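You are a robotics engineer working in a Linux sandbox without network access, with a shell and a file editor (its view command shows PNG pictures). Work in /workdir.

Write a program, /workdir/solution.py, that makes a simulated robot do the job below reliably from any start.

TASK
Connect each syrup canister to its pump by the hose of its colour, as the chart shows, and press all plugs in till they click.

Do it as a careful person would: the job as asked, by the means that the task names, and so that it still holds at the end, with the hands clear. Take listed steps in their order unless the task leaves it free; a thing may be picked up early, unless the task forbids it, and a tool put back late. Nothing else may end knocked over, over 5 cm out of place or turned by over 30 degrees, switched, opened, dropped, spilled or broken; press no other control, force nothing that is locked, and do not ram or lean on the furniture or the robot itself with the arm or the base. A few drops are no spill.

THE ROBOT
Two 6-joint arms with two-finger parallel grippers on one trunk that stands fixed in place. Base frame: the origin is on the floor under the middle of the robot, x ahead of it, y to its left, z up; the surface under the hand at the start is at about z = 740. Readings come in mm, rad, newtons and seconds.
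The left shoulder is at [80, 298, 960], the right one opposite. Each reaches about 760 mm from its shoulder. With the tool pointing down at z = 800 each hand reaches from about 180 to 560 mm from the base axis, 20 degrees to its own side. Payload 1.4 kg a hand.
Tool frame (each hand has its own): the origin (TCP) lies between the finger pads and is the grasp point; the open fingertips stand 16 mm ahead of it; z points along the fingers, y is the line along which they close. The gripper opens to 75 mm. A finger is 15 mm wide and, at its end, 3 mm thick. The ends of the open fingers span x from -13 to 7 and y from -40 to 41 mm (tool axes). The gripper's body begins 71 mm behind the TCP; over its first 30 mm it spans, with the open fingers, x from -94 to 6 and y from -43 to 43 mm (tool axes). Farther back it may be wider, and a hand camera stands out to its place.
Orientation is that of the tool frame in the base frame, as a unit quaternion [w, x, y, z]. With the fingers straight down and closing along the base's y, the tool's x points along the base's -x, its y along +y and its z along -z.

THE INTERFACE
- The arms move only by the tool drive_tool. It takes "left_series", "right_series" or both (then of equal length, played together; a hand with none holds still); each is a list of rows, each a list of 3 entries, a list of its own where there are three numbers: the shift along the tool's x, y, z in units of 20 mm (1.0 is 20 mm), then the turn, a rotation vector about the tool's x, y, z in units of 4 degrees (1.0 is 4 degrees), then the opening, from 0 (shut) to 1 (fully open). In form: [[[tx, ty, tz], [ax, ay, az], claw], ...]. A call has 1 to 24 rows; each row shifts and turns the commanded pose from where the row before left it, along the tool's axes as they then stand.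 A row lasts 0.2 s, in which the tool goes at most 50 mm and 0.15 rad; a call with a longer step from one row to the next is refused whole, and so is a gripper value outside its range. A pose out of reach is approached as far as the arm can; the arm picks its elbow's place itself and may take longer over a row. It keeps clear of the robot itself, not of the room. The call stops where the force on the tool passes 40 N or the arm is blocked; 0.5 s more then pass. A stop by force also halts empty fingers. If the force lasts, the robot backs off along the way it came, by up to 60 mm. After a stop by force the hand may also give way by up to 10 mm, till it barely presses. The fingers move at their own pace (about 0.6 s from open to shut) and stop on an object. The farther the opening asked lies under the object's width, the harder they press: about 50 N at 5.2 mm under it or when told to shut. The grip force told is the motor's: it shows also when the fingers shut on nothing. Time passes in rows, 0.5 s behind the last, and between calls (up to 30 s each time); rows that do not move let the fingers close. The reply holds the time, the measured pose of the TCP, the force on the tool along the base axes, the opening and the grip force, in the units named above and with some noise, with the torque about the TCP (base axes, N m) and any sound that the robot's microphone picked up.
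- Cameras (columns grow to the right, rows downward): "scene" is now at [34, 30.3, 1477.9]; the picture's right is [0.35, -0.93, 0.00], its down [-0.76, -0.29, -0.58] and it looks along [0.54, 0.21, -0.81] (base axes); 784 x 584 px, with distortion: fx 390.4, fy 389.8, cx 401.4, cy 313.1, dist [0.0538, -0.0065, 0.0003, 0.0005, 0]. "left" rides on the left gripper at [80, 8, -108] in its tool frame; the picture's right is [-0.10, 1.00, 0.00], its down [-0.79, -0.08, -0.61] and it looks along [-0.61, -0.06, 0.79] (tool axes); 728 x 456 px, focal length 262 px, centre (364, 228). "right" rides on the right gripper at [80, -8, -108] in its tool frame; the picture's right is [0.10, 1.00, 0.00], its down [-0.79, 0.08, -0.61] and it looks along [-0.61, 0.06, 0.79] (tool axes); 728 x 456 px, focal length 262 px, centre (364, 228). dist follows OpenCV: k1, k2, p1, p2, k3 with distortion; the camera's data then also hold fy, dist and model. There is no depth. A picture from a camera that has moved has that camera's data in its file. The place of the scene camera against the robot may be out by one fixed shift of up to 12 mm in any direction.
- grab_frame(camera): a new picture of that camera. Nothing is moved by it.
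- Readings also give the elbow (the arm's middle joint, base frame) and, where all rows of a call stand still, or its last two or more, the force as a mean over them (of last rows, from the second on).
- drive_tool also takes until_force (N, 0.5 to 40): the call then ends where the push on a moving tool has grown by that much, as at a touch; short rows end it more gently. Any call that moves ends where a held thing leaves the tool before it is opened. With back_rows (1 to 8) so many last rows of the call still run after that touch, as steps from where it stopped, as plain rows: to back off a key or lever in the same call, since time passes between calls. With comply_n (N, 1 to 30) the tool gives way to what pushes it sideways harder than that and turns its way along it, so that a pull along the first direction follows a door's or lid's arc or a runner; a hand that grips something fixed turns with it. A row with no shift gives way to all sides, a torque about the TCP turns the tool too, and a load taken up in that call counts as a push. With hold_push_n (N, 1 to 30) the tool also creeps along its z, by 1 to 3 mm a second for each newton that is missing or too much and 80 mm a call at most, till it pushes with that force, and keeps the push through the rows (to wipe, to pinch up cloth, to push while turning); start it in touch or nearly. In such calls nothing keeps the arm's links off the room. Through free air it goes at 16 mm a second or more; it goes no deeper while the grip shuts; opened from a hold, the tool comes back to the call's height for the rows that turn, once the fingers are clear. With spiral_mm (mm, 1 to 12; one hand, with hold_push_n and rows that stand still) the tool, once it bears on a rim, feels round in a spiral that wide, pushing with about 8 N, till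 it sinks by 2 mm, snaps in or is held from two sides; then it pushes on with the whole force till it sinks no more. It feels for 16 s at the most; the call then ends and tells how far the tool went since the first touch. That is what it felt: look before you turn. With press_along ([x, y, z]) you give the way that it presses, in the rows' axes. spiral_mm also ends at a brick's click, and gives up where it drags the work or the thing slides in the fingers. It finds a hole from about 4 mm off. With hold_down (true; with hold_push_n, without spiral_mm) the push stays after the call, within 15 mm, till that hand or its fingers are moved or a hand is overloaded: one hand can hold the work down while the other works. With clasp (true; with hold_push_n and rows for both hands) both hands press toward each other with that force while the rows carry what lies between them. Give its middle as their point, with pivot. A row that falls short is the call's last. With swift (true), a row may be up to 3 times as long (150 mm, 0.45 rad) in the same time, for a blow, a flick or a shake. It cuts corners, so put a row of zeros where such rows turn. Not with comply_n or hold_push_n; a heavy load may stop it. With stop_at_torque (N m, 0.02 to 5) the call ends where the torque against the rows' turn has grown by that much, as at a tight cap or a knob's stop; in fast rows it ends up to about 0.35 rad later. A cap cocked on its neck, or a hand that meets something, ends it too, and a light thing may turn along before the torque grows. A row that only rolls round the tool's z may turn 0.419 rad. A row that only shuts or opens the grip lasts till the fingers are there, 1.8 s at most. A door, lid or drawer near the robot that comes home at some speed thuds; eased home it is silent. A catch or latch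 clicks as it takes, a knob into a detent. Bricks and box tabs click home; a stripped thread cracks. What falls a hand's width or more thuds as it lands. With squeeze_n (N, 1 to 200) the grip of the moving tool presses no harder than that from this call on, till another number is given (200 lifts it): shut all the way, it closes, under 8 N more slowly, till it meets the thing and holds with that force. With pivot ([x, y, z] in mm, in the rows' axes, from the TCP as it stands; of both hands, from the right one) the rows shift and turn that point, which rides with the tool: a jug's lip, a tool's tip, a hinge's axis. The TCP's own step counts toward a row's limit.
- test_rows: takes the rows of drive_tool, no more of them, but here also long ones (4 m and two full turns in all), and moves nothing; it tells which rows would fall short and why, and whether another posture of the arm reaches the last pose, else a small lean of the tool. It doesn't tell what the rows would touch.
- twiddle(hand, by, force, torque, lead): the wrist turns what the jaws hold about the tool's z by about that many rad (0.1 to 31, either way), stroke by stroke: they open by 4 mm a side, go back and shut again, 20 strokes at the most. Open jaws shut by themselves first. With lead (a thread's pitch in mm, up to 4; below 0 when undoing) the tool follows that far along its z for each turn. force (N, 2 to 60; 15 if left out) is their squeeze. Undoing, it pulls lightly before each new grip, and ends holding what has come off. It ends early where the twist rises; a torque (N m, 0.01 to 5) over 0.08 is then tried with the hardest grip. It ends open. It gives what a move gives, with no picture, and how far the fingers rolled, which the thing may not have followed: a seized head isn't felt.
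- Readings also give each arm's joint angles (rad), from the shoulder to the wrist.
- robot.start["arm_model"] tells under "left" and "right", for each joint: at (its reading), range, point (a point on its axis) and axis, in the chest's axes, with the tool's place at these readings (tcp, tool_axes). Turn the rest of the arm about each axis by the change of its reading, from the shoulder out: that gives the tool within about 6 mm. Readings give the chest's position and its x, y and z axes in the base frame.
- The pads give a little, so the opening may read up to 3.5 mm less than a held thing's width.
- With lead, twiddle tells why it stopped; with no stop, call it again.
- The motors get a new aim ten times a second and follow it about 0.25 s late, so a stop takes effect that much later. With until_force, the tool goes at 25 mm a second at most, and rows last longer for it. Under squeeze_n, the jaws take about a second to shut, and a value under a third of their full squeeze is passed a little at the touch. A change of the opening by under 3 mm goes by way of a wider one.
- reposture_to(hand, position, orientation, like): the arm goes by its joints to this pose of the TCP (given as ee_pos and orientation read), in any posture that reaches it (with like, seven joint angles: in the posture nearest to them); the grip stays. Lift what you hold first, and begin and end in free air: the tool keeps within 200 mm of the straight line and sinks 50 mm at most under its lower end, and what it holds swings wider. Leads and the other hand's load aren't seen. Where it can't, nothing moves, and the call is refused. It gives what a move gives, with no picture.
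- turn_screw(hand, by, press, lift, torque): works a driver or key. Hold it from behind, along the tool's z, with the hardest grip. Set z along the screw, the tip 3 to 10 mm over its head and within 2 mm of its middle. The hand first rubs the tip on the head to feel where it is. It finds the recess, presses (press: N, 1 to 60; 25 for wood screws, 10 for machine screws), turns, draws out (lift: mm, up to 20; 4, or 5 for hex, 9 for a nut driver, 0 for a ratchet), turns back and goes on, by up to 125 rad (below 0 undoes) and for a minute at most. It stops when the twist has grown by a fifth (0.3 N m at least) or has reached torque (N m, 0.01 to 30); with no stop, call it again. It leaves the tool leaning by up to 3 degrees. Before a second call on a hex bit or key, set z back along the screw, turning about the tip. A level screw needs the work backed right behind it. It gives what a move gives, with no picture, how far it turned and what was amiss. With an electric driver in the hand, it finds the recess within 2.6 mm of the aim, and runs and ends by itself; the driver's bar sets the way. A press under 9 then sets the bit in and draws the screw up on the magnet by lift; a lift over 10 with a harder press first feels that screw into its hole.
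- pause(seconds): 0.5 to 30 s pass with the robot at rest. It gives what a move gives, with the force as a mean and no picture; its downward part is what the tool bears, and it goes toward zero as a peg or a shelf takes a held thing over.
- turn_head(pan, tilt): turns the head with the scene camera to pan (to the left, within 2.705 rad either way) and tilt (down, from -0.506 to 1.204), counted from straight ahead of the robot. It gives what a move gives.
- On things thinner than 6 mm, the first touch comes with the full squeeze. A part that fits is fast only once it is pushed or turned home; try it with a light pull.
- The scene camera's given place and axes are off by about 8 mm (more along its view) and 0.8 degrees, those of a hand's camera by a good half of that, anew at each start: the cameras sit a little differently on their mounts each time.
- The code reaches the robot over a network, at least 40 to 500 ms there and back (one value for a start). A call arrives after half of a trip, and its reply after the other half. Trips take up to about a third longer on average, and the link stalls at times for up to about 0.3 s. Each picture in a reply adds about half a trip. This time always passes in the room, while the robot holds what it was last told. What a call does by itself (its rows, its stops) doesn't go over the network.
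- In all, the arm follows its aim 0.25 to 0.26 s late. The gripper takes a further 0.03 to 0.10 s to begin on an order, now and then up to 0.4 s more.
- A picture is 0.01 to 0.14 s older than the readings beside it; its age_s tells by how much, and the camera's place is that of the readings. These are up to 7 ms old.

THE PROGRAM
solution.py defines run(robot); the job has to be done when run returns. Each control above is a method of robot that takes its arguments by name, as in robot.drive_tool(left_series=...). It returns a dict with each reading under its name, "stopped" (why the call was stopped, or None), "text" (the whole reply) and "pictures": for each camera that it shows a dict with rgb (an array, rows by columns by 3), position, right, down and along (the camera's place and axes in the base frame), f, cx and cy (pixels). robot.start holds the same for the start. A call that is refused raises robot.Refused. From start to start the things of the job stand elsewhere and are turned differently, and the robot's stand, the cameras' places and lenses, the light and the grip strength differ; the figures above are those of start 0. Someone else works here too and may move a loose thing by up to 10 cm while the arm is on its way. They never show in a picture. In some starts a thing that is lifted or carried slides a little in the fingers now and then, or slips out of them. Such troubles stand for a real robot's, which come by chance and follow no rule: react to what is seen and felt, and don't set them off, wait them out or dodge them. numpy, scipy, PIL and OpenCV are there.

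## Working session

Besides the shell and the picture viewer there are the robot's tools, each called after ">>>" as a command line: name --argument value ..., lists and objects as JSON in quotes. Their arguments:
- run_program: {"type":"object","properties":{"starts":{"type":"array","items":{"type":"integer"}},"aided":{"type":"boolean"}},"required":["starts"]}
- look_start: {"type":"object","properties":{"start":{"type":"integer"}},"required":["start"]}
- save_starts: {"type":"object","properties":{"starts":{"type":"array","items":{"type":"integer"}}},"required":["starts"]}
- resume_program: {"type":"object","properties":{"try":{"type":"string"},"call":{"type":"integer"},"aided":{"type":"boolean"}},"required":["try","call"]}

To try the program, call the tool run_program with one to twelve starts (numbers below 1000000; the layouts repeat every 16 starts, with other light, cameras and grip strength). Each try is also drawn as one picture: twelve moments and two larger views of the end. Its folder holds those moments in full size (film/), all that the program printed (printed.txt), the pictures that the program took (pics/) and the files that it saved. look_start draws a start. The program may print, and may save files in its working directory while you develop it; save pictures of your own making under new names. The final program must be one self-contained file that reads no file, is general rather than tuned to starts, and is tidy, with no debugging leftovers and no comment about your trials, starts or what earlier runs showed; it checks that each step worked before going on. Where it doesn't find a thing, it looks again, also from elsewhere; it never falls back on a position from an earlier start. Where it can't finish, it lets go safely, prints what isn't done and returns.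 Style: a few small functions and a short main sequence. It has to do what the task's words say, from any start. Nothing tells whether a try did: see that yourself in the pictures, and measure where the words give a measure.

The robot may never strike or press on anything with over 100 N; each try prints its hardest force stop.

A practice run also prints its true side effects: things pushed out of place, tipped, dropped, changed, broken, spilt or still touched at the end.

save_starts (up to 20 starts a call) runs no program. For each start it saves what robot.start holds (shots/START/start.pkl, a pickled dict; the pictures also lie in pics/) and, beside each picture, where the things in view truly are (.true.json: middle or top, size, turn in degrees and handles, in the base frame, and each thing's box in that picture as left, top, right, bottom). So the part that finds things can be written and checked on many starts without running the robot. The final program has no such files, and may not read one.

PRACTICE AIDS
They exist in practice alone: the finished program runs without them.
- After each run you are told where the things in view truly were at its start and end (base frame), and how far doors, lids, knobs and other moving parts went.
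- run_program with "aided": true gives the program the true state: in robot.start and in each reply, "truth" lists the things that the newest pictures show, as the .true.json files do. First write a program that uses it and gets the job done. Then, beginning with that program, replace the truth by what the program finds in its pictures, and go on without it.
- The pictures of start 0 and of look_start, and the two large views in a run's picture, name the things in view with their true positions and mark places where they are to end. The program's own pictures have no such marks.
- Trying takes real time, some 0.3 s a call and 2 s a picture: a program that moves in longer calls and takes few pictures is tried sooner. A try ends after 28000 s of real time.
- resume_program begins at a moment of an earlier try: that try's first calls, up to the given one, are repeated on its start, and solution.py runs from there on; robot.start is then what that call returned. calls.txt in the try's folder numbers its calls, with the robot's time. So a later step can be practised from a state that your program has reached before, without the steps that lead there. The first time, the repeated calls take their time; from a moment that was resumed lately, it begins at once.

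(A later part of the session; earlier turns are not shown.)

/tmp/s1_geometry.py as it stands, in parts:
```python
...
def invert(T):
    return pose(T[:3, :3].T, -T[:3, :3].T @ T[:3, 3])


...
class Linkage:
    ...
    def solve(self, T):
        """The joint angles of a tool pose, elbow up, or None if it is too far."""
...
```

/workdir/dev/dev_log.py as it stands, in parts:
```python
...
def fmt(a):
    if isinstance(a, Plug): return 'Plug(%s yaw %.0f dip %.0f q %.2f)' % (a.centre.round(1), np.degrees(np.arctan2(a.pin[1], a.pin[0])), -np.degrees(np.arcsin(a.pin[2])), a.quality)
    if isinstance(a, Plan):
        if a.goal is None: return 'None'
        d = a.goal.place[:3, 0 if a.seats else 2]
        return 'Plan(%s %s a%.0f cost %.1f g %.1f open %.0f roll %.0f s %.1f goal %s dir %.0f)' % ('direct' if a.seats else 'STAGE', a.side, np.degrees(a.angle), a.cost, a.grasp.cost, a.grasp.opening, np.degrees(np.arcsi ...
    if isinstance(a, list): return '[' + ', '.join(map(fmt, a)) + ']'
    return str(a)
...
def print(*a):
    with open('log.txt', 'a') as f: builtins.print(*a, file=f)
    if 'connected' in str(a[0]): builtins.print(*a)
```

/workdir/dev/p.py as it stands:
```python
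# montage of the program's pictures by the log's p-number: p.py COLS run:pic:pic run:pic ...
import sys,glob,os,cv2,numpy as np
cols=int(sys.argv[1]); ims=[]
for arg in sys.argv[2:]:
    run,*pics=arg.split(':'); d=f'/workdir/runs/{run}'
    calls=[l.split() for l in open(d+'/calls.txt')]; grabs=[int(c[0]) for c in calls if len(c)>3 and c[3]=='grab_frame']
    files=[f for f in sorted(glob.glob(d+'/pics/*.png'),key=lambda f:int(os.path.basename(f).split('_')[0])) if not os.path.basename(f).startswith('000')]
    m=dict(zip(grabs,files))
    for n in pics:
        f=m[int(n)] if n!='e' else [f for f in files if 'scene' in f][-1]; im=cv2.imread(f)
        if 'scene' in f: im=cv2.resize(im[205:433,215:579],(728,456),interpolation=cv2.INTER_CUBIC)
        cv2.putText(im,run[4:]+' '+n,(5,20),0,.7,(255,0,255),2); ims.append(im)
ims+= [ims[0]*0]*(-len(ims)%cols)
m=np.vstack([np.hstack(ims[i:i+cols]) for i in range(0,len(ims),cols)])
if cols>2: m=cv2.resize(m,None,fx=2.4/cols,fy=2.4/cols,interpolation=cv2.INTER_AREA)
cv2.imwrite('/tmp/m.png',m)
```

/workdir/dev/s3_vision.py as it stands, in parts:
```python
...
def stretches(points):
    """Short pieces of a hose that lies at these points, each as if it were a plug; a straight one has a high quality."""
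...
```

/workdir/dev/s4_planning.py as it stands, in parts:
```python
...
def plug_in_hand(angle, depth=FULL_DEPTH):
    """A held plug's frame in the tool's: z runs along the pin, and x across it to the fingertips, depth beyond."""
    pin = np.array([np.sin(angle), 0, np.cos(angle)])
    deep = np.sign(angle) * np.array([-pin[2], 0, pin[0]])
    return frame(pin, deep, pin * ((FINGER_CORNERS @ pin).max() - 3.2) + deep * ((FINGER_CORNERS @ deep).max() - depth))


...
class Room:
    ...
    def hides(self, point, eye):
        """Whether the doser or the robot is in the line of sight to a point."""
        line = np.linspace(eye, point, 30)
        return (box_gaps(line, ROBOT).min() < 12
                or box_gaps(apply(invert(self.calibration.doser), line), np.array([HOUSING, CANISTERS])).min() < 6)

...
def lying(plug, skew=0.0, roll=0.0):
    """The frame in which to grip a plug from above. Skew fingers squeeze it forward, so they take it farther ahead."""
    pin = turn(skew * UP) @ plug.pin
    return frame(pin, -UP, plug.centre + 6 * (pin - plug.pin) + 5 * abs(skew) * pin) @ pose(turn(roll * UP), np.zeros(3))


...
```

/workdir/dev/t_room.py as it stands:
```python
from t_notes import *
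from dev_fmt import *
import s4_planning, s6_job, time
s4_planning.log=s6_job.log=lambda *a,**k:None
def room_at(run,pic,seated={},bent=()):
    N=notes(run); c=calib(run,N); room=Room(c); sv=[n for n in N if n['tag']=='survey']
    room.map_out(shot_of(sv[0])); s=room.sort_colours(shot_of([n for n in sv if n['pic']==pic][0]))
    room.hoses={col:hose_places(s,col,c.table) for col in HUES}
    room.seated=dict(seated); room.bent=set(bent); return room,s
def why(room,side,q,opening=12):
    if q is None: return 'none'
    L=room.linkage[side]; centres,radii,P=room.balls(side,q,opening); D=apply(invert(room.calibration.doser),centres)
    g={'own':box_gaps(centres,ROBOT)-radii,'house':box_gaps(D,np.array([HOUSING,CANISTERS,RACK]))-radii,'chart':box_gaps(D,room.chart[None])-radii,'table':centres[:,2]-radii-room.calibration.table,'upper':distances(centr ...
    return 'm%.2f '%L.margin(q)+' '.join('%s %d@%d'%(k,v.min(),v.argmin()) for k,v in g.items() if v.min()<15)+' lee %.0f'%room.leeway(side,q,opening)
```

```bash
cd /workdir; grep -n "survey\|DRAG\|CHOSEN\|candidate" runs/029_start57/log.txt | cut -c1-230 | sed -n 1,200p | tail -75
```

```text
308:  873 c420 p418 candidate blue Plug([202.1 284.2 745.2] yaw -160 dip 0 q 0.91) None 0.0 4.6
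309:  896 c426 p423 candidate blue Plug([535.6 802.6 745.2] yaw -2 dip 1 q 0.86) None 5.8 4.6
310:  896 c426 p423 candidate blue Plug([512.3 801.8 745.3] yaw 177 dip 1 q 0.68) Plan(STAGE left a-120 cost 12.9 g 6.7 open 26 roll -25 s 0.0 goal [235. 500.] dir 157) 5.6 4.6
311:  896 c426 p423 candidate blue Plug([483.1 793.1 745.6] yaw -180 dip 3 q 0.59) Plan(STAGE left a120 cost 9.2 g 3.0 open 22 roll -25 s 0.0 goal [235. 500.] dir 180) 4.1 4.6
312:  896 c426 p423 CHOSEN blue 5 Plan(STAGE left a120 cost 9.2 g 3.0 open 22 roll -25 s 0.0 goal [235. 500.] dir 180)
317:  924 c435 p435 survey {1: 'red', 9: 'red', 3: 'purple', 11: 'purple', 2: 'yellow', 6: 'yellow', 4: 'green', 8: 'green', 0: 'orange', 7: 'orange'} set()
318:  924 c435 p435 candidate blue Plug([203.7 285.1 745.2] yaw -163 dip 0 q 0.84) None 0.0 4.6
319:  936 c439 p437 candidate blue Plug([201.9 284.1 745.2] yaw -160 dip 0 q 0.90) None 0.0 4.6
320:  958 c445 p442 candidate blue Plug([516.3 804.  745.3] yaw 157 dip 1 q 0.72) None 6.0 4.6
321:  958 c445 p442 DRAG blue None None
323:  958 c446 p446 survey {1: 'red', 9: 'red', 3: 'purple', 11: 'purple', 2: 'yellow', 6: 'yellow', 4: 'green', 8: 'green', 0: 'orange', 7: 'orange'} set()
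324:  958 c446 p446 candidate blue Plug([203.7 285.2 745.2] yaw -163 dip 1 q 0.84) None 0.0 4.6
325:  975 c450 p448 candidate blue Plug([201.9 283.9 745.2] yaw -159 dip 0 q 0.91) Plan(direct left a60 cost 7.2 g 6.5 open 34 roll 13 s 0.1 goal [345.  29.] dir 30) 0.0 4.6
326:  975 c450 p448 CHOSEN blue 5 Plan(direct left a60 cost 7.2 g 6.5 open 34 roll 13 s 0.1 goal [345.  29.] dir 30)
330:  991 c455 p455 survey {1: 'red', 9: 'red', 3: 'purple', 11: 'purple', 2: 'yellow', 6: 'yellow', 4: 'green', 8: 'green', 0: 'orange', 7: 'orange'} set()
331:  991 c455 p455 candidate blue Plug([201.8 285.2 745.5] yaw -163 dip -1 q 0.91) None 0.0 4.6
332: 1005 c460 p458 candidate blue Plug([201.8 285.2 745.5] yaw -163 dip -1 q 0.91) None 0.0 4.7
333: 1027 c466 p463 candidate blue Plug([531.6 800.1 745.3] yaw -1 dip -0 q 0.72) Plan(direct left a55 cost 8.4 g 8.3 open 26 roll 25 s 0.1 goal [345.  29.] dir 30) 5.3 4.7
334: 1027 c466 p463 candidate blue Plug([505.9 798.9 745.8] yaw 162 dip 4 q 0.59) Plan(STAGE left a120 cost 9.7 g 3.5 open 26 roll -25 s 0.0 goal [235. 499.] dir 180) 5.1 4.7
335: 1027 c466 p463 candidate blue Plug([478.9 793.3 745.6] yaw -180 dip 2 q 0.56) Plan(STAGE left a120 cost 9.6 g 3.4 open 22 roll -25 s 0.0 goal [235. 499.] dir 180) 4.1 4.7
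336: 1027 c466 p463 CHOSEN blue 5 Plan(direct left a55 cost 8.4 g 8.3 open 26 roll 25 s 0.1 goal [345.  29.] dir 30)
339: 1043 c472 p472 survey {1: 'red', 9: 'red', 3: 'purple', 11: 'purple', 2: 'yellow', 6: 'yellow', 4: 'green', 8: 'green', 0: 'orange', 7: 'orange'} set()
340: 1043 c472 p472 DRAG blue None None
342: 1043 c473 p473 survey {1: 'red', 9: 'red', 3: 'purple', 11: 'purple', 2: 'yellow', 6: 'yellow', 4: 'green', 8: 'green', 0: 'orange', 7: 'orange'} set()
343: 1043 c473 p473 candidate blue Plug([203.7 285.  745.3] yaw -163 dip 1 q 0.84) None 0.0 4.7
344: 1056 c477 p475 candidate blue Plug([202.  284.2 745.3] yaw -160 dip 0 q 0.89) None 0.0 4.7
345: 1079 c483 p480 candidate blue Plug([513.1 803.2 745.6] yaw 159 dip 2 q 0.69) Plan(STAGE left a-120 cost 12.9 g 6.7 open 26 roll -25 s 0.0 goal [235. 499.] dir 157) 5.9 4.7
346: 1079 c483 p480 candidate blue Plug([484.5 790.8 746. ] yaw 178 dip 6 q 0.61) Plan(STAGE left a120 cost 8.0 g 1.8 open 26 roll -13 s 0.0 goal [235. 499.] dir 180) 3.7 4.7
347: 1079 c483 p480 CHOSEN blue 5 Plan(STAGE left a120 cost 8.0 g 1.8 open 26 roll -13 s 0.0 goal [235. 499.] dir 180)
352: 1110 c492 p492 survey {1: 'red', 9: 'red', 3: 'purple', 11: 'purple', 2: 'yellow', 6: 'yellow', 4: 'green', 8: 'green', 0: 'orange', 7: 'orange'} set()
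353: 1110 c492 p492 candidate blue Plug([203.6 285.  745.3] yaw -163 dip 1 q 0.84) None 0.0 4.7
354: 1125 c496 p494 candidate blue Plug([202.1 283.6 745.3] yaw -159 dip 0 q 0.92) Plan(direct left a60 cost 7.2 g 6.5 open 34 roll 13 s 0.1 goal [345.  29.] dir 30) 0.0 4.7
355: 1125 c496 p494 CHOSEN blue 5 Plan(direct left a60 cost 7.2 g 6.5 open 34 roll 13 s 0.1 goal [345.  29.] dir 30)
359: 1146 c501 p501 survey {1: 'red', 9: 'red', 3: 'purple', 11: 'purple', 2: 'yellow', 6: 'yellow', 4: 'green', 8: 'green', 0: 'orange', 7: 'orange'} set()
360: 1146 c501 p501 DRAG blue None None
362: 1146 c502 p502 survey {1: 'red', 9: 'red', 3: 'purple', 11: 'purple', 2: 'yellow', 6: 'yellow', 4: 'green', 8: 'green', 0: 'orange', 7: 'orange'} set()
363: 1146 c502 p502 candidate blue Plug([203.7 285.  745.3] yaw -163 dip 1 q 0.84) None 0.0 4.7
364: 1163 c507 p505 candidate blue Plug([201.8 283.8 745.3] yaw -160 dip 0 q 0.92) None 0.0 4.7
365: 1186 c513 p510 candidate blue Plug([515.4 799.2 745.4] yaw 175 dip 1 q 0.71) None 5.1 4.7
366: 1186 c513 p510 candidate blue Plug([478.4 796.2 745.5] yaw 162 dip 2 q 0.56) Plan(STAGE left a-105 cost 9.5 g 3.8 open 22 roll -25 s 0.0 goal [235. 499.] dir 157) 4.6 4.7
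367: 1186 c513 p510 CHOSEN blue 5 Plan(STAGE left a-105 cost 9.5 g 3.8 open 22 roll -25 s 0.0 goal [235. 499.] dir 157)
372: 1211 c521 p521 survey {1: 'red', 9: 'red', 3: 'purple', 11: 'purple', 2: 'yellow', 6: 'yellow', 4: 'green', 8: 'green', 0: 'orange', 7: 'orange'} set()
373: 1211 c521 p521 candidate blue Plug([203.8 285.2 745.3] yaw -163 dip 0 q 0.83) None 0.0 4.7
374: 1228 c526 p524 candidate blue Plug([201.9 283.6 745.2] yaw -159 dip 0 q 0.92) Plan(direct left a60 cost 7.2 g 6.5 open 34 roll 13 s 0.1 goal [345.  29.] dir 30) 0.0 4.7
375: 1228 c526 p524 CHOSEN blue 5 Plan(direct left a60 cost 7.2 g 6.5 open 34 roll 13 s 0.1 goal [345.  29.] dir 30)
379: 1246 c531 p531 survey {1: 'red', 9: 'red', 3: 'purple', 11: 'purple', 2: 'yellow', 6: 'yellow', 4: 'green', 8: 'green', 0: 'orange', 7: 'orange'} set()
380: 1246 c531 p531 DRAG blue None None
382: 1246 c532 p532 survey {1: 'red', 9: 'red', 3: 'purple', 11: 'purple', 2: 'yellow', 6: 'yellow', 4: 'green', 8: 'green', 0: 'orange', 7: 'orange'} set()
383: 1246 c532 p532 candidate blue Plug([203.7 285.1 745.2] yaw -163 dip 1 q 0.83) None 0.0 4.7
384: 1261 c537 p535 candidate blue Plug([201.7 283.6 745.2] yaw -159 dip 0 q 0.92) Plan(direct left a60 cost 7.3 g 6.6 open 34 roll 13 s 0.1 goal [345.  29.] dir 30) 0.0 4.7
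385: 1261 c537 p535 CHOSEN blue 5 Plan(direct left a60 cost 7.3 g 6.6 open 34 roll 13 s 0.1 goal [345.  29.] dir 30)
389: 1279 c542 p542 survey {1: 'red', 9: 'red', 3: 'purple', 11: 'purple', 2: 'yellow', 6: 'yellow', 4: 'green', 8: 'green', 0: 'orange', 7: 'orange'} set()
390: 1279 c542 p542 candidate blue Plug([201.7 284.6 745.5] yaw -162 dip 1 q 0.90) None 0.0 4.7
391: 1294 c547 p545 candidate blue Plug([201.7 284.6 745.5] yaw -162 dip 1 q 0.90) None 0.0 4.7
392: 1317 c553 p550 candidate blue Plug([532.2 803.7 745.2] yaw -0 dip -0 q 0.84) None 6.0 4.7
393: 1317 c553 p550 candidate blue Plug([482.5 791.2 745.8] yaw -179 dip 5 q 0.62) Plan(STAGE left a120 cost 8.0 g 1.8 open 26 roll -13 s 0.0 goal [235. 499.] dir 180) 3.8 4.7
394: 1317 c553 p550 CHOSEN blue 5 Plan(STAGE left a120 cost 8.0 g 1.8 open 26 roll -13 s 0.0 goal [235. 499.] dir 180)
399: 1347 c562 p562 survey {1: 'red', 9: 'red', 3: 'purple', 11: 'purple', 2: 'yellow', 6: 'yellow', 4: 'green', 8: 'green', 0: 'orange', 7: 'orange'} set()
400: 1347 c562 p562 DRAG blue None None
402: 1347 c563 p563 survey {1: 'red', 9: 'red', 3: 'purple', 11: 'purple', 2: 'yellow', 6: 'yellow', 4: 'green', 8: 'green', 0: 'orange', 7: 'orange'} set()
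403: 1347 c563 p563 candidate blue Plug([203.5 285.1 745.2] yaw -163 dip 1 q 0.84) None 0.0 4.7
404: 1363 c567 p565 candidate blue Plug([201.6 283.7 745.2] yaw -159 dip 0 q 0.91) Plan(direct left a60 cost 7.3 g 6.7 open 34 roll 13 s 0.1 goal [345.  29.] dir 30) 0.0 4.7
405: 1363 c567 p565 CHOSEN blue 5 Plan(direct left a60 cost 7.3 g 6.7 open 34 roll 13 s 0.1 goal [345.  29.] dir 30)
409: 1381 c572 p572 survey {1: 'red', 9: 'red', 3: 'purple', 11: 'purple', 2: 'yellow', 6: 'yellow', 4: 'green', 8: 'green', 0: 'orange', 7: 'orange'} set()
410: 1381 c572 p572 candidate blue Plug([201.7 284.9 745.5] yaw -163 dip -1 q 0.90) None 0.0 4.7
411: 1396 c577 p575 candidate blue Plug([201.7 284.9 745.5] yaw -163 dip -1 q 0.90) None 0.0 4.7
412: 1420 c583 p580 candidate blue Plug([535.  802.4 745.3] yaw -2 dip 1 q 0.82) None 5.8 4.7
413: 1420 c583 p580 candidate blue Plug([493.4 794.7 745.7] yaw 180 dip 4 q 0.60) Plan(STAGE left a120 cost 9.3 g 3.0 open 22 roll -25 s 0.0 goal [235. 499.] dir 180) 4.3 4.7
414: 1420 c583 p580 CHOSEN blue 5 Plan(STAGE left a120 cost 9.3 g 3.0 open 22 roll -25 s 0.0 goal [235. 499.] dir 180)
417: 1441 c589 p589 survey {1: 'red', 9: 'red', 3: 'purple', 11: 'purple', 2: 'yellow', 6: 'yellow', 4: 'green', 8: 'green', 0: 'orange', 7: 'orange'} set()
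418: 1441 c589 p589 DRAG blue None None
420: 1441 c590 p590 survey {1: 'red', 9: 'red', 3: 'purple', 11: 'purple', 2: 'yellow', 6: 'yellow', 4: 'green', 8: 'green', 0: 'orange', 7: 'orange'} set()
421: 1441 c590 p590 candidate blue Plug([203.5 285.1 745.2] yaw -163 dip 0 q 0.84) None 0.0 4.7
422: 1454 c594 p592 candidate blue Plug([201.9 283.6 745.2] yaw -159 dip 0 q 0.91) Plan(direct left a60 cost 7.2 g 6.5 open 34 roll 13 s 0.1 goal [345.  29.] dir 30) 0.0 4.7
423: 1454 c594 p592 CHOSEN blue 5 Plan(direct left a60 cost 7.2 g 6.5 open 34 roll 13 s 0.1 goal [345.  29.] dir 30)
```

```bash
cd /workdir; python3 dev/p.py 2 029_start57:435:423:448:455 2>&1 | tail -1; cd dev; cat > t_n5.py <<'E'
from t_room import *
room,s=room_at('029_start57',435,{1: 'red', 9: 'red', 3: 'purple', 11: 'purple', 2: 'yellow', 6: 'yellow', 4: 'green', 8: 'green', 0: 'orange', 7: 'orange'})
print(room.outline.round(2)); print(len(room.hoses['blue']))
for st in stretches(room.hoses['blue']):
    print(fmt(st), room.hides(st.centre,s.T[:3,3]), [why(room,'left',room.linkage['left'].solve(lying(st)@invert(plug_in_hand(np.radians(a),4))),40) for a in (90,-90)])
E
python3 t_n5.py
```

```text
[[  -0.02   -1.    798.7 ]
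 [   0.86   -0.51  216.09]
 [   0.96   -0.28   19.84]
 [   1.      0.04 -164.69]
 [   0.      1.    450.  ]
 [  -0.08    1.    505.75]
 [  -1.      0.    811.79]]
54
Plug([217.5 291.1 740.7] yaw -168 dip 0 q 0.51) False ['m0.41 own -9@29 house 1@15 table 0@2 lee -9', 'm-0.74 own -32@17 table -1@1 lee -inf']
```

View /tmp/m.png

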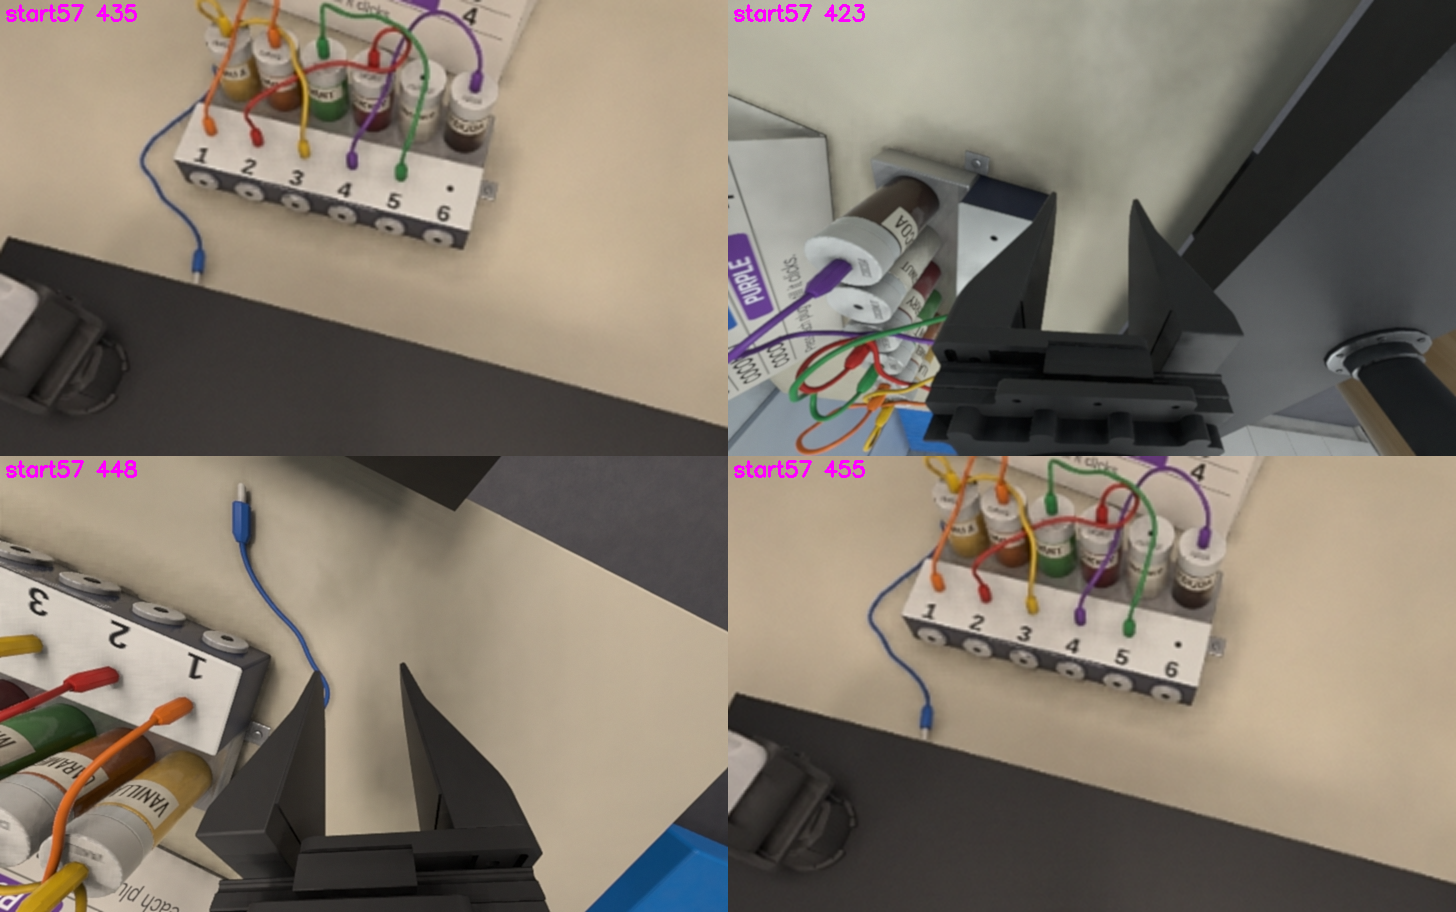

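```bash
cd /workdir; grep -n "" runs/029_start41/log.txt | awk -F: '$1>150 && $1<330' | cut -c1-200 | grep -v "candidate\|view left\|view right"
```

```text
151:  433 c215 p215 CHOSEN green 8 Plan(direct left a60 cost 2.5 g 0.4 open 26 roll 0 s 1.5 goal [437. 196.] dir -60)
152:  443 c218 p218 side view Plug([ 312.  -190.1  744.4] yaw -139 dip 0 q 0.60) Plug([ 310.4 -185.1  749.8] yaw -115 dip 27 q 0.71)
153:  443 c218 p218 revised Plan(direct left a60 cost 2.7 g 0.6 open 44 roll 22 s 1.5 goal [437. 196.] dir -60)
154:  448 c220 p220 top view Plug([ 307.  -182.4  753. ] yaw -103 dip 39 q 0.81)
155:  448 c220 p220 revised Plan(direct left a55 cost 3.2 g 1.6 open 48 roll 19 s 1.6 goal [437. 196.] dir -60)
156:  448 c220 p220 landing 1 [-116. -238.  104.] 15.9
157:  456 c226 p220 down [-0.98 -0.14 -1.81]
158:  457 c227 p220 shut 11.6 [ 3.16 -2.64  2.08]
159:  458 c228 p220 landing 1 [-123. -277.  104.] 15.2
160:  465 c231 p231 hover [7 8] [0.28 0.26 0.12] 5.25
161:  467 c233 p231 probe [2. 0.] [ 1.74 -0.14 -9.63]
162:  470 c234 p231 press 5 [ 1.59 -1.83  8.26] [-0.5, 0.7, 5.7] False
163:  471 c235 p231 press 9 [ 0.95 -2.63 10.39] [-2.9, 0.4, 11.1] False
164:  471 c236 p231 press 11 [ 1.65 -1.9  10.45] [-0.4, 0.9, 11.8] False
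165:  472 c237 p231 press 13 [ 2.39 -1.56 11.  ] [-5.3, 2.1, 13.5] False
166:  473 c238 p231 press 16 [ 3.38 -1.28 11.21] [-5.3, 5.4, 15.9] False
167:  474 c239 p231 press 19 [ 4.76 -1.19 11.87] [-7.1, 6.9, 19.0] False
168:  482 c245 p231 regrip [2.3  1.42 7.86] 12.8
169:  483 c246 p231 press 9 [ 1.52 -0.67  9.83] [-0.5, 0.3, 12.5] False
170:  484 c247 p231 press 11 [ 1.77 -0.73 11.12] [-3.3, 1.9, 10.8] False
171:  485 c248 p231 press 13 [ 2.11 -0.52 11.53] [-5.4, 2.3, 12.8] False
172:  486 c249 p231 press 16 [ 2.71 -0.26 12.06] [-1.9, 5.5, 17.0] False
173:          !! drive_tool None ['heard: snap']
174:  486 c250 p231 press 19 [ 3.28 -0.12 12.97] [-3.7, 7.5, 17.6] True
175:  488 c251 p231 SEATED green 8
176:  496 c255 p255 survey {1: 'red', 9: 'red', 3: 'purple', 11: 'purple', 4: 'green', 8: 'green'} set()
182:  496 c255 p255 CHOSEN orange 0 Plan(direct right a60 cost 1.3 g 0.1 open 22 roll 0 s 0.7 goal [346. 309.] dir 30)
183:  513 c257 p257 side view Plug([ 272.3 -283.   744.5] yaw -165 dip 1 q 0.86) Plug([ 272.2 -282.9  744.6] yaw -165 dip 2 q 0.87)
184:  513 c257 p257 revised Plan(direct right a60 cost 1.3 g 0.0 open 22 roll 0 s 0.7 goal [346. 309.] dir 30)
185:  516 c259 p259 top view Plug([ 271.8 -281.9  744.9] yaw -167 dip 2 q 0.85)
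186:  516 c259 p259 revised Plan(direct right a60 cost 1.3 g 0.0 open 22 roll -0 s 0.7 goal [346. 309.] dir 30)
187:  516 c259 p259 landing -1 [-130.  -80.  225.] 29.8
188:  522 c263 p259 down [-1.42 -0.69  0.19]
189:  523 c264 p259 shut 12.0 [-1.43 -0.59  0.31]
190:  525 c265 p259 landing -1 [-130.  -80.  225.] 29.8
191:  537 c268 p268 hover [0] [-0.16  0.8   0.92] -0.75
192:  540 c270 p268 probe [2. 0.] [  1.53   0.04 -12.65]
193:  543 c271 p268 press 5 [ 3.78 -0.98  5.74] [2.7, 7.3, 5.8] False
194:  544 c272 p268 press 9 [ 3.76 -0.73  6.9 ] [-0.2, 2.1, 9.5] False
195:          !! drive_tool None ['heard: snap']
196:  545 c273 p268 press 11 [ 3.96 -0.72 11.6 ] [-5.8, -9.6, 15.8] True
197:  546 c274 p268 SEATED orange 0
198:  558 c279 p279 survey {1: 'red', 9: 'red', 3: 'purple', 11: 'purple', 4: 'green', 8: 'green', 0: 'orange'} set()
202:  558 c279 p279 CHOSEN orange 7 Plan(direct left a55 cost 2.2 g 2.0 open 30 roll 0 s 0.2 goal [437. 252.] dir -30)
203:  568 c281 p281 side view Plug([229.7 118.7 744.5] yaw -157 dip 1 q 0.73) Plug([226.4 123.9 754.6] yaw -106 dip 46 q 0.80)
204:  568 c281 p281 revised Plan(direct left a55 cost 2.6 g 2.4 open 48 roll -9 s 0.2 goal [437. 252.] dir -30)
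205:  576 c283 p283 top view Plug([225.7 123.9 755. ] yaw -102 dip 48 q 0.83)
206:  576 c283 p283 revised Plan(direct left a44 cost 2.3 g 0.6 open 44 roll 0 s 0.2 goal [437. 252.] dir -30)
207:  576 c283 p283 landing -1 [-164.  -68.  104.] 11.6
208:  584 c290 p283 down [ 0.89 -1.65  0.12]
209:  585 c291 p283 shut 11.1 [ 0.01 -0.75 -0.91]
210:  587 c292 p283 landing -1 [-171.  -63.  104.] 9.5
211:  593 c295 p295 hover [6 5] [ 0.05 -0.03  0.03] 0.0
212:  596 c297 p295 probe [2. 0.] [ 11.36  -5.15 -20.36]
213:  599 c298 p295 press 5 [ 16.96  -9.05 -11.34] [-0.3, 0.2, 11.8] False
214:  603 c300 p295 probe [-3.  3.] [-3.63  1.47 -8.92]
215:  605 c301 p295 press 5 [ 2.05  0.03 -2.45] [-1.1, 0.9, 10.1] False
216:  608 c303 p295 probe [-6.    2.98] [-7.3   3.45 -8.79]
217:  610 c304 p295 press 5 [-9.42  5.79  9.46] [-0.9, -0.6, 6.9] False
218:  612 c305 p295 press 9 [-8.33  5.98  8.98] [-0.1, 0.2, 12.2] False
219:  613 c306 p295 press 11 [-8.12  6.6   9.68] [-3.2, 0.7, 11.3] False
220:  613 c307 p295 press 13 [-7.32  6.58  9.48] [-4.8, 2.0, 12.5] False
221:  614 c308 p295 press 16 [-5.25  5.91  9.98] [-4.4, 3.1, 14.5] False
222:  615 c309 p295 press 19 [ 0.13  6.3  10.61] [-3.4, 2.2, 12.4] False
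223:the plug does not click
224:  618 c312 p295 pull 0 22.999748433560967 10.6 [-1.7, 0.2, -3.0]
225:  619 c313 p295 landing 0 [166. 170. 198.] 21.7
226:the orange plug is laid down again
227:  634 c319 p319 survey {1: 'red', 9: 'red', 3: 'purple', 11: 'purple', 4: 'green', 8: 'green', 0: 'orange'} set()
231:  634 c319 p319 CHOSEN orange 7 Plan(direct left a75 cost 5.5 g 4.9 open 30 roll -13 s 0.5 goal [437. 252.] dir -50)
232:  645 c322 p322 side view Plug([216.3 216.  751.8] yaw 105 dip 34 q 0.85) Plug([216.8 217.1 755.6] yaw 114 dip 51 q 0.83)
233:  645 c322 p322 revised Plan(direct left a55 cost 0.4 g 0.2 open 40 roll 8 s 0.2 goal [437. 252.] dir -40)
234:  648 c324 p324 top view Plug([217.3 216.8 756.1] yaw 114 dip 53 q 0.86)
235:  648 c324 p324 revised Plan(direct left a55 cost 0.5 g 0.3 open 40 roll 8 s 0.2 goal [437. 252.] dir -40)
236:  648 c324 p324 AGAIN Plug([217.3 216.8 756.1] yaw 114 dip 53 q 0.86) 0.0818118012926151
237:  654 c326 p326 side view Plug([220.6 218.6 744.5] yaw 133 dip 1 q 0.79) Plug([217.9 216.9 756.8] yaw 116 dip 57 q 0.86)
238:  654 c326 p326 revised Plan(direct left a55 cost 0.6 g 0.3 open 40 roll 13 s 0.2 goal [437. 252.] dir -40)
239:  659 c328 p328 top view Plug([217.9 216.8 756.9] yaw 117 dip 57 q 0.86)
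240:  659 c328 p328 revised Plan(direct left a55 cost 0.6 g 0.3 open 40 roll 13 s 0.2 goal [437. 252.] dir -40)
241:  659 c328 p328 landing 1 [-167.    0.  104.] 6.7
242:  666 c334 p328 down [0.2  0.77 0.66]
243:  667 c335 p328 shut 12.6 [-0.77  1.66 -0.14]
244:  668 c336 p328 landing 1 [-168.    2.  104.] 6.7
245:  672 c338 p338 hover [6 7] [-0.02  0.32 -0.06] 0.75
246:  675 c340 p338 probe [2. 0.] [ 0.91  1.12 -9.64]
247:  677 c341 p338 press 5 [ 1.54 -1.17  7.65] [-1.5, 0.5, 7.6] False
248:          !! drive_tool None ['heard: snap']
249:  678 c342 p338 press 9 [ 3.03 -0.19 11.81] [-2.2, 0.9, 11.7] True
250:  680 c343 p338 SEATED orange 7
251:  688 c347 p347 survey {1: 'red', 9: 'red', 3: 'purple', 11: 'purple', 4: 'green', 8: 'green', 0: 'orange', 7: 'orange'} set()
255:  688 c347 p347 CHOSEN yellow 2 Plan(direct left a55 cost 5.6 g 4.9 open 34 roll 0 s 0.7 goal [346. 197.] dir 30)
256:  703 c349 p349 side view Plug([450.9 454.6 744.4] yaw -2 dip 0 q 0.87) Plug([450.6 454.6 744.5] yaw -1 dip -0 q 0.88)
257:  703 c349 p349 revised Plan(direct left a55 cost 5.7 g 4.9 open 34 roll 0 s 0.7 goal [346. 197.] dir 30)
258:  705 c351 p351 top view Plug([450.8 454.8 744.6] yaw -2 dip -0 q 0.86)
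259:  705 c351 p351 revised Plan(direct left a55 cost 5.5 g 4.8 open 34 roll 0 s 0.7 goal [346. 197.] dir 30)
260:  705 c351 p351 landing -1 [-130.  -81.  225.] 30.3
261:  712 c355 p351 down [ 0.19  0.26 -1.46]
262:  713 c356 p351 shut 11.7 [ 0.51  0.59 -1.29]
263:  715 c357 p351 landing -1 [-130.  -81.  225.] 30.3
264:  734 c361 p361 hover [12] [ 0.18 -0.18 -0.1 ] 1.25
265:  737 c363 p361 probe [2. 0.] [-0.45  0.95 -8.6 ]
266:  739 c364 p361 press 5 [3.38 1.72 1.26] [-5.6, -0.1, 10.8] False
267:  742 c366 p361 probe [-0.33 -1.03] [ 0.14 -2.01 -9.4 ]
268:  744 c367 p361 press 5 [-1.24  0.67  7.75] [0.0, 2.0, 7.0] False
269:  745 c368 p361 press 9 [-0.73  1.23  9.82] [-3.8, 1.5, 14.5] False
270:          !! drive_tool None ['heard: snap']
271:  746 c369 p361 press 11 [-1.31  1.58 13.37] [-1.8, -2.3, 9.4] True
272:  747 c370 p361 SEATED yellow 2
273:a purple plug has come out of its socket
274:  754 c374 p374 survey {1: 'red', 9: 'red', 11: 'purple', 4: 'green', 8: 'green', 0: 'orange', 7: 'orange', 2: 'yellow'} set()
276:  754 c374 p374 CHOSEN purple 3 Plan(STAGE right a120 cost 10.5 g 1.6 open 22 roll 0 s 2.1 goal [ 298. -168.] dir -125)
277:  765 c377 p377 side view None Plug([350.7 158.2 780.7] yaw -168 dip -1 q 0.16)
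278:no purple plug lies where one was expected
279:  775 c381 p381 survey {1: 'red', 9: 'red', 11: 'purple', 4: 'green', 8: 'green', 0: 'orange', 7: 'orange', 2: 'yellow'} set()
282:  775 c381 p381 CHOSEN yellow 6 Plan(direct left a65 cost 7.7 g 5.2 open 34 roll 0 s 0.4 goal [437. 308.] dir -50)
283:  783 c383 p383 side view Plug([327.4 179.  804.5] yaw 126 dip 1 q 0.88) Plug([334.5 178.6 796.9] yaw 124 dip 1 q 0.87)
284:  783 c383 p383 revised None
285:the left hand cannot take the yellow plug as it lies
286:  792 c386 p386 survey {1: 'red', 9: 'red', 11: 'purple', 4: 'green', 8: 'green', 0: 'orange', 7: 'orange', 2: 'yellow'} set()
290:  803 c391 p389 CHOSEN purple 3 Plan(direct left a60 cost 4.3 g 3.1 open 26 roll 0 s 0.7 goal [346. 140.] dir 30)
291:  813 c394 p394 side view None Plug([356.8 113.  805.9] yaw -76 dip -3 q 0.15)
292:no purple plug lies where one was expected
293:  820 c397 p397 survey {1: 'red', 9: 'red', 11: 'purple', 4: 'green', 8: 'green', 0: 'orange', 7: 'orange', 2: 'yellow'} set()
298:  832 c401 p399 CHOSEN yellow 6 Plan(direct left a60 cost 6.4 g 5.4 open 26 roll 25 s 0.5 goal [437. 308.] dir -50)
299:  844 c405 p405 side view None Plug([ 477.3 -222.2  744.7] yaw -94 dip -0 q -0.15)
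300:no yellow plug lies where one was expected
301:  855 c409 p409 survey {1: 'red', 9: 'red', 11: 'purple', 4: 'green', 8: 'green', 0: 'orange', 7: 'orange', 2: 'yellow'} set()
305:  865 c413 p411 CHOSEN purple 3 Plan(direct right a65 cost 6.3 g 4.2 open 52 roll 27 s 0.0 goal [346. 140.] dir -10)
306:  876 c415 p415 side view None Plug([ 739.2 -274.4  756.1] yaw -148 dip 50 q -0.15)
307:no purple plug lies where one was expected
308:  885 c418 p418 survey {1: 'red', 9: 'red', 11: 'purple', 4: 'green', 8: 'green', 0: 'orange', 7: 'orange', 2: 'yellow'} set()
312:  916 c429 p426 CHOSEN yellow 6 Plan(STAGE left a90 cost 14.1 g 5.3 open 34 roll 0 s 2.5 goal [245. 414.] dir 115)
313:  924 c432 p432 side view Plug([325.9 175.9 805.3] yaw 122 dip 2 q 0.82) Plug([324.2 176.5 808.3] yaw 119 dip 7 q 0.84)
314:  924 c432 p432 revised Plan(direct left a60 cost 2.1 g 1.2 open 26 roll -13 s 0.5 goal [437. 308.] dir -50)
315:  928 c435 p435 top view Plug([319.5 177.8 816.7] yaw 118 dip 9 q 0.84)
316:  928 c435 p435 revised Plan(direct left a60 cost 1.3 g 0.3 open 22 roll -13 s 0.5 goal [437. 308.] dir -50)
317:  928 c435 p435 AGAIN Plug([319.5 177.8 816.7] yaw 118 dip 9 q 0.84) 0.1996641451020186
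318:  935 c438 p438 side view None Plug([322.  177.4 806.5] yaw 117 dip 20 q 0.41)
319:no yellow plug lies where one was expected
320:  942 c441 p441 survey {1: 'red', 9: 'red', 11: 'purple', 4: 'green', 8: 'green', 0: 'orange', 7: 'orange', 2: 'yellow'} set()
321:  942 c441 p441 UNPLUG purple 11 9 Plan(direct right a55 cost 3.8 g 1.2 open 26 roll 0 s 0.2 goal [346. 140.] dir -20) 90.0
322:  958 c448 p441 gripped 11.8
323:  959 c449 p441 pull 0 2.521126668693455 11.8 [1.0, 4.0, -9.0]
324:          !! drive_tool None ['heard: pop']
325:  961 c450 p441 pull 6 58.1081903682483 11.8 [3.2, 0.5, 0.6]
326:  962 c451 p441 landing 0 [-12.   4. 272.] 15.7
327:  970 c454 p454 hover [5] [0.53 0.57 0.21] -0.75
328:  973 c456 p454 probe [2. 0.] [ -5.71   3.95 -13.86]
329:  975 c457 p454 press 5 [-5.34  5.87 -3.65] [-6.0, -3.9, 11.1] False
```

```bash
cd /workdir; python3 dev/p.py 2 029_start41:347:361:374:383:295:432
```

```text
(no output)
```

View /tmp/m.png

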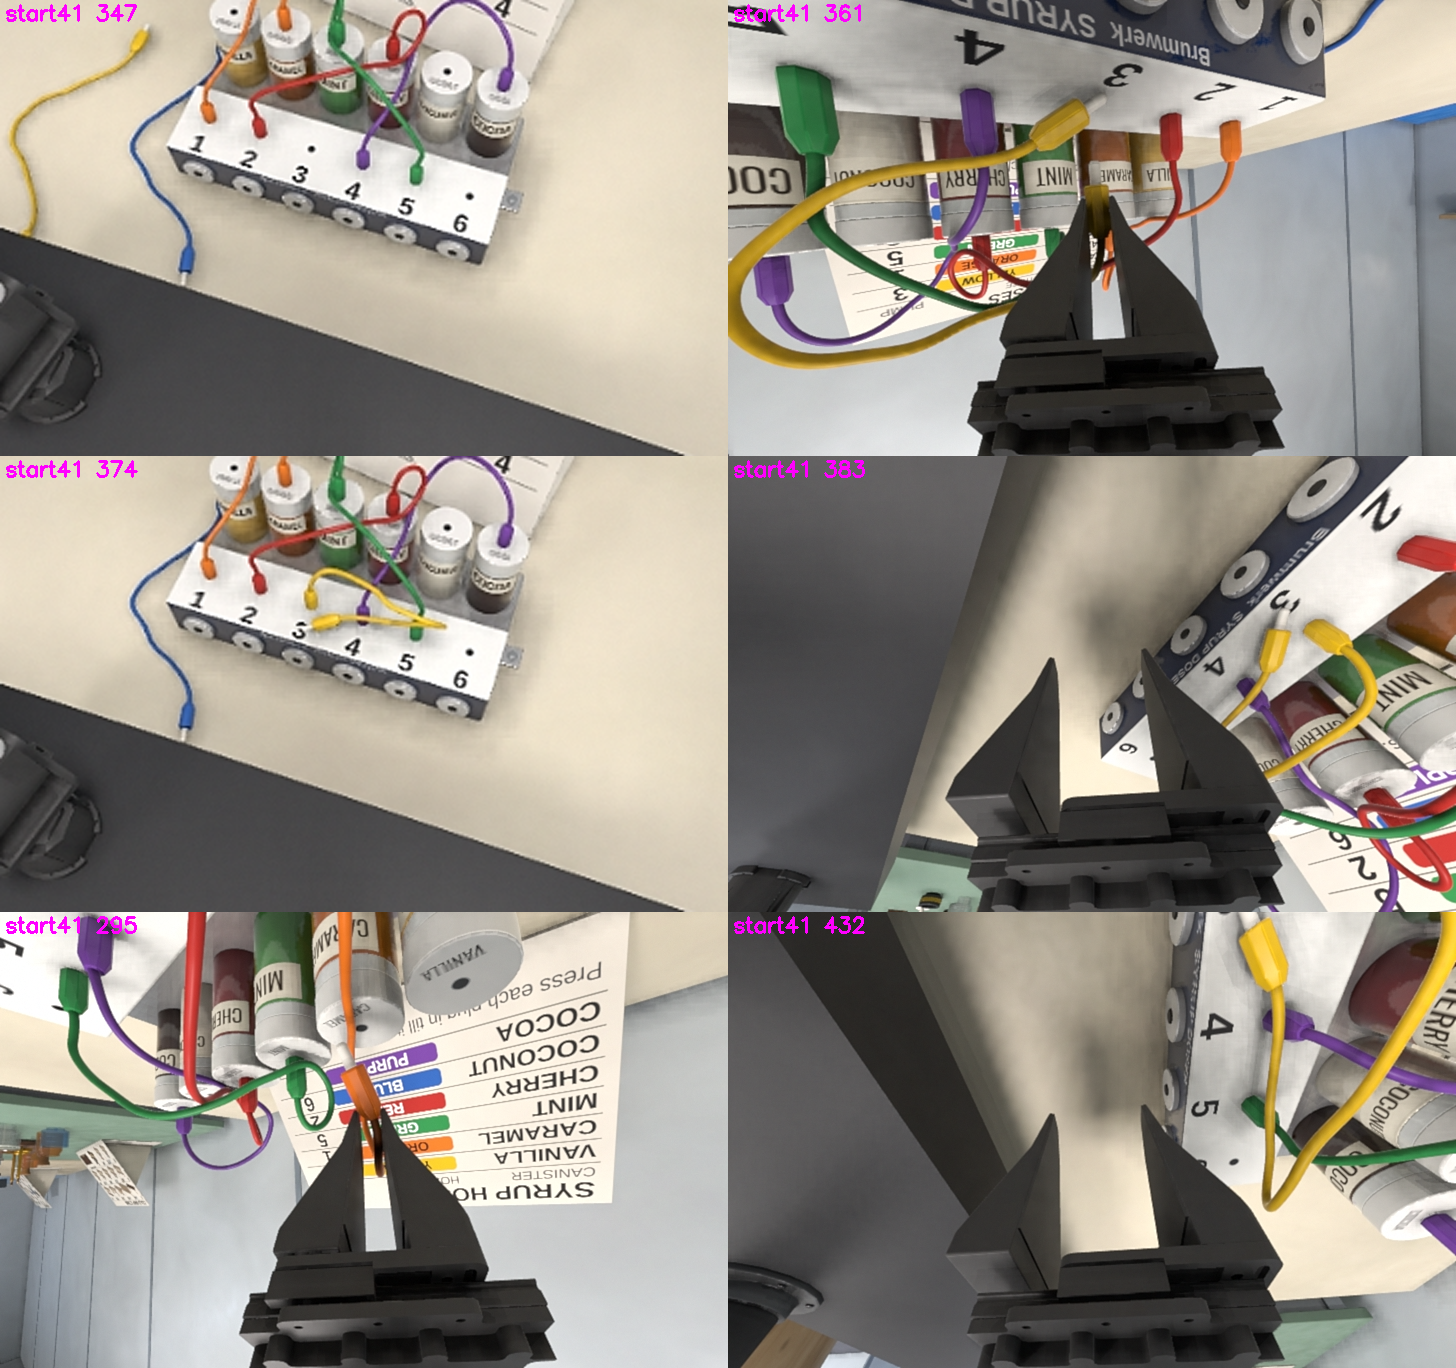

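```bash
cd /workdir; for r in 029_start53 029_start57; do echo == $r; grep -n -B7 -A3 "meet the robot's body\|was blocked" runs/$r/log.txt | cut -c1-210 | grep -v "candidate"; done
```

```text
== 029_start53
8-   56 c23 p23 view right [0.74 0.22 1.95 0.41 1.7  0.74] 9
9-   60 c25 p25 view right [ 0.21 -0.35  2.61  0.21  0.79 -0.93] 3
10-   64 c27 p27 view right [1.05 0.6  1.22 1.2  2.28 1.02] 11
11-   67 c29 p29 view right [0.43 0.14 2.18 0.92 1.38 0.74] 13
12-   72 c31 p31 view right [ 0.75  0.09  2.22 -0.16  1.71 -0.2 ] 8
13-   75 c33 p33 view right [ 0.93  0.84  0.83  1.04  1.5  -0.66] 6
14-   79 c35 p35 view right [1.57 0.13 2.   0.6  2.57 1.17] 8
15:          !! drive_tool None ["right hand out of reach, approached as far as the arm can: row 3 (row 3: the arm would meet the robot's body; short by 6.0 mm and 0.017 rad)"]
16:the right arm was stopped: right hand out of reach, approached as far as the arm can: row 3 (row 3: the arm would meet the robot's body; short by 6.0 mm and 0.017 rad)
17-  117 c49 p47 chart [yellow, orange, green, red, blue, purple] [2 0 4 1 5 3] [0 1 2 3 4 5] 0.1420697569847107 0.3008279800415039 [0.81 0.71 0.68 0.71 0.75 0.78]
18-  117 c50 p50 survey {} set()
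--
305-  952 c423 p423 hover [] [ 0. -0. -0.] -0.25
306-  955 c425 p423 probe [2. 0.] [ 0.85  1.89 -8.98]
307-  957 c426 p423 press 5 [2.05 1.74 7.16] [-1.4, 0.5, 6.2] False
308-  958 c427 p423 press 9 [ 2.65  2.2  10.34] [-1.6, 2.2, 10.7] False
309-          !! drive_tool None ['heard: snap']
310-  959 c428 p423 press 11 [ 2.52  2.26 12.66] [-2.5, 0.8, 12.6] True
311-  960 c429 p423 SEATED yellow 2
312:          !! drive_tool None ["left hand out of reach, approached as far as the arm can: row 3 (row 3: the arm would meet the robot's body; short by 10.0 mm and 0.035 rad)"]
313:the left arm was stopped: left hand out of reach, approached as far as the arm can: row 3 (row 3: the arm would meet the robot's body; short by 10.0 mm and 0.035 rad)
314-  969 c434 p434 survey {5: 'blue', 10: 'blue', 0: 'orange', 7: 'orange', 3: 'purple', 11: 'purple', 4: 'green', 8: 'green', 1: 'red', 9: 'red', 2: 'yellow'} set()
316-  969 c434 p434 CHOSEN yellow 6 Plan(STAGE right a120 cost 10.6 g 1.6 open 22 roll -13 s 0.9 goal [ 300. -140.] dir -101)
--
327- 1033 c460 p452 pull 0 1.7307247064965168 11.3 [5.5, 4.6, -9.2]
328- 1034 c461 p452 pull 6 5.670469341556327 11.2 [2.7, 6.6, -10.3]
329-          !! drive_tool None ['heard: pop']
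330- 1036 c462 p452 pull 10 87.62868842697071 11.2 [-1.1, -2.3, 0.8]
331- 1047 c465 p452 landing 0 [-12.   2. 272.] 8.2
332- 1051 c467 p467 hover [] [0. 0. 0.] 1.25
333- 1054 c469 p467 probe [2. 0.] [ 0.7  -0.86 -7.46]
334:          !! drive_tool None ["right hand out of reach, approached as far as the arm can: row 8 (row 8: the arm would meet the robot's body; short by 4.0 mm and 0.017 rad)"]
335:the right arm was stopped: right hand out of reach, approached as far as the arm can: row 8 (row 8: the arm would meet the robot's body; short by 4.0 mm and 0.017 rad)
336- 1059 c472 p467 pull 0 21.77870286979544 11.1 [-0.3, -0.9, -0.7]
337- 1060 c473 p467 landing 0 [121.  48. 289.] 6.6
338-the yellow plug is laid down again
--
344- 1090 c482 p482 revised Plan(direct right a70 cost 2.3 g 1.1 open 22 roll -0 s 0.2 goal [345.  95.] dir -21)
345- 1093 c484 p484 top view Plug([ 203.3 -258.8  748.6] yaw -170 dip 13 q 0.84)
346- 1093 c484 p484 revised Plan(direct right a65 cost 3.9 g 0.8 open 22 roll 0 s 0.1 goal [345.  95.] dir 9)
347- 1093 c484 p484 landing -1 [-112.  -94.  226.] 17.4
348- 1099 c487 p484 down [-0.69  0.03  0.44]
349- 1100 c488 p484 shut 12.6 [-0.89  0.22  0.05]
350- 1102 c489 p484 landing -1 [-112.  -94.  186.] 18.1
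351:          !! drive_tool None ["right hand out of reach, approached as far as the arm can: row 7 (row 7: the arm would meet the robot's body; short by 11.0 mm and 0.07 rad)"]
352:the right arm was stopped: right hand out of reach, approached as far as the arm can: row 7 (row 7: the arm would meet the robot's body; short by 11.0 mm and 0.07 rad)
353- 1114 c493 p484 pull 0 19.837588405189763 12.5 [-1.5, -3.0, -0.6]
354- 1114 c494 p484 landing 0 [131.  -2. 249.] 8.9
355-the yellow plug is laid down again
== 029_start57
133-  387 c185 p176 shut 12.6 [0.12 1.14 0.57]
134-  389 c186 p176 landing -1 [-115. -100.  225.] 12.8
135-  395 c189 p189 hover [2 4 5] [-0.01  0.34 -0.2 ] 3.0
136-  398 c191 p189 probe [2. 0.] [ 2.07 -0.55 -7.89]
137-  400 c192 p189 press 5 [ 3.96 -0.5  -0.3 ] [0.1, 0.8, 6.8] False
138-  403 c194 p189 probe [-0.67  0.3 ] [ 2.    0.13 -9.2 ]
139-  405 c195 p189 press 5 [-0.95 -1.16  6.12] [0.8, 0.8, 5.6] False
140:          !! drive_tool None ["right hand out of reach, approached as far as the arm can: row 2 (row 2: the arm would meet the robot's body; short by 6.0 mm and 0.017 rad)"]
141:the right arm was stopped: right hand out of reach, approached as far as the arm can: row 2 (row 2: the arm would meet the robot's body; short by 6.0 mm and 0.017 rad)
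142-  409 c198 p189 pull 0 19.710259283374626 12.5 [0.9, 5.6, -0.6]
143-  410 c199 p189 landing 0 [131.  -0. 250.] 10.8
144-the green plug is laid down again
--
279-  793 c376 p376 hover [7] [-0.63  1.13 -0.57] 0.25
280-  795 c378 p376 probe [2. 0.] [  0.12  -1.16 -12.87]
281-  799 c379 p376 press 5 [ 2.16 -0.16  5.89] [-2.9, -8.3, 5.2] False
282-  800 c380 p376 press 9 [3.16 0.64 5.66] [-2.2, -2.4, 9.2] False
283-  801 c381 p376 press 11 [ 2.3  -0.73  5.86] [-0.6, 2.3, 10.8] False
284-  802 c382 p376 press 13 [ 2.6  -0.17  6.6 ] [-3.5, -0.2, 12.7] False
285-  803 c383 p376 press 16 [2.28 0.68 9.3 ] [-7.5, -5.8, 15.1] False
286:          !! drive_tool stopped in row 2 (right hand): the arm was blocked; the commanded pose is now the measured one ['heard: snap', 'stopped in row 2 (right hand): the arm was blocked; the commanded pose
287:the right arm was stopped: stopped in row 2 (right hand): the arm was blocked; the commanded pose is now the measured one
288-  807 c386 p376 pull 0 1.8938112161304161 12.5 [1.7, -0.1, -6.8]
289-  809 c387 p376 pull 6 6.165483818640837 12.5 [6.9, 11.8, -11.0]
290:          !! drive_tool stopped in row 4 (right hand): the arm was blocked; the commanded pose is now the measured one ['stopped in row 4 (right hand): the arm was blocked; the commanded pose is now the mea
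291:the right arm was stopped: stopped in row 4 (right hand): the arm was blocked; the commanded pose is now the measured one
292-  823 c394 p394 survey {1: 'red', 9: 'red', 3: 'purple', 11: 'purple', 2: 'yellow', 6: 'yellow', 4: 'green', 8: 'green', 0: 'orange', 7: 'orange'} {7}
293-  823 c394 p394 UNPLUG orange 7 29 Plan(direct left a55 cost 3.8 g 1.9 open 26 roll 0 s 1.9 goal [436. 253.] dir -20) -20.0
294-  835 c400 p394 gripped 12.5
```

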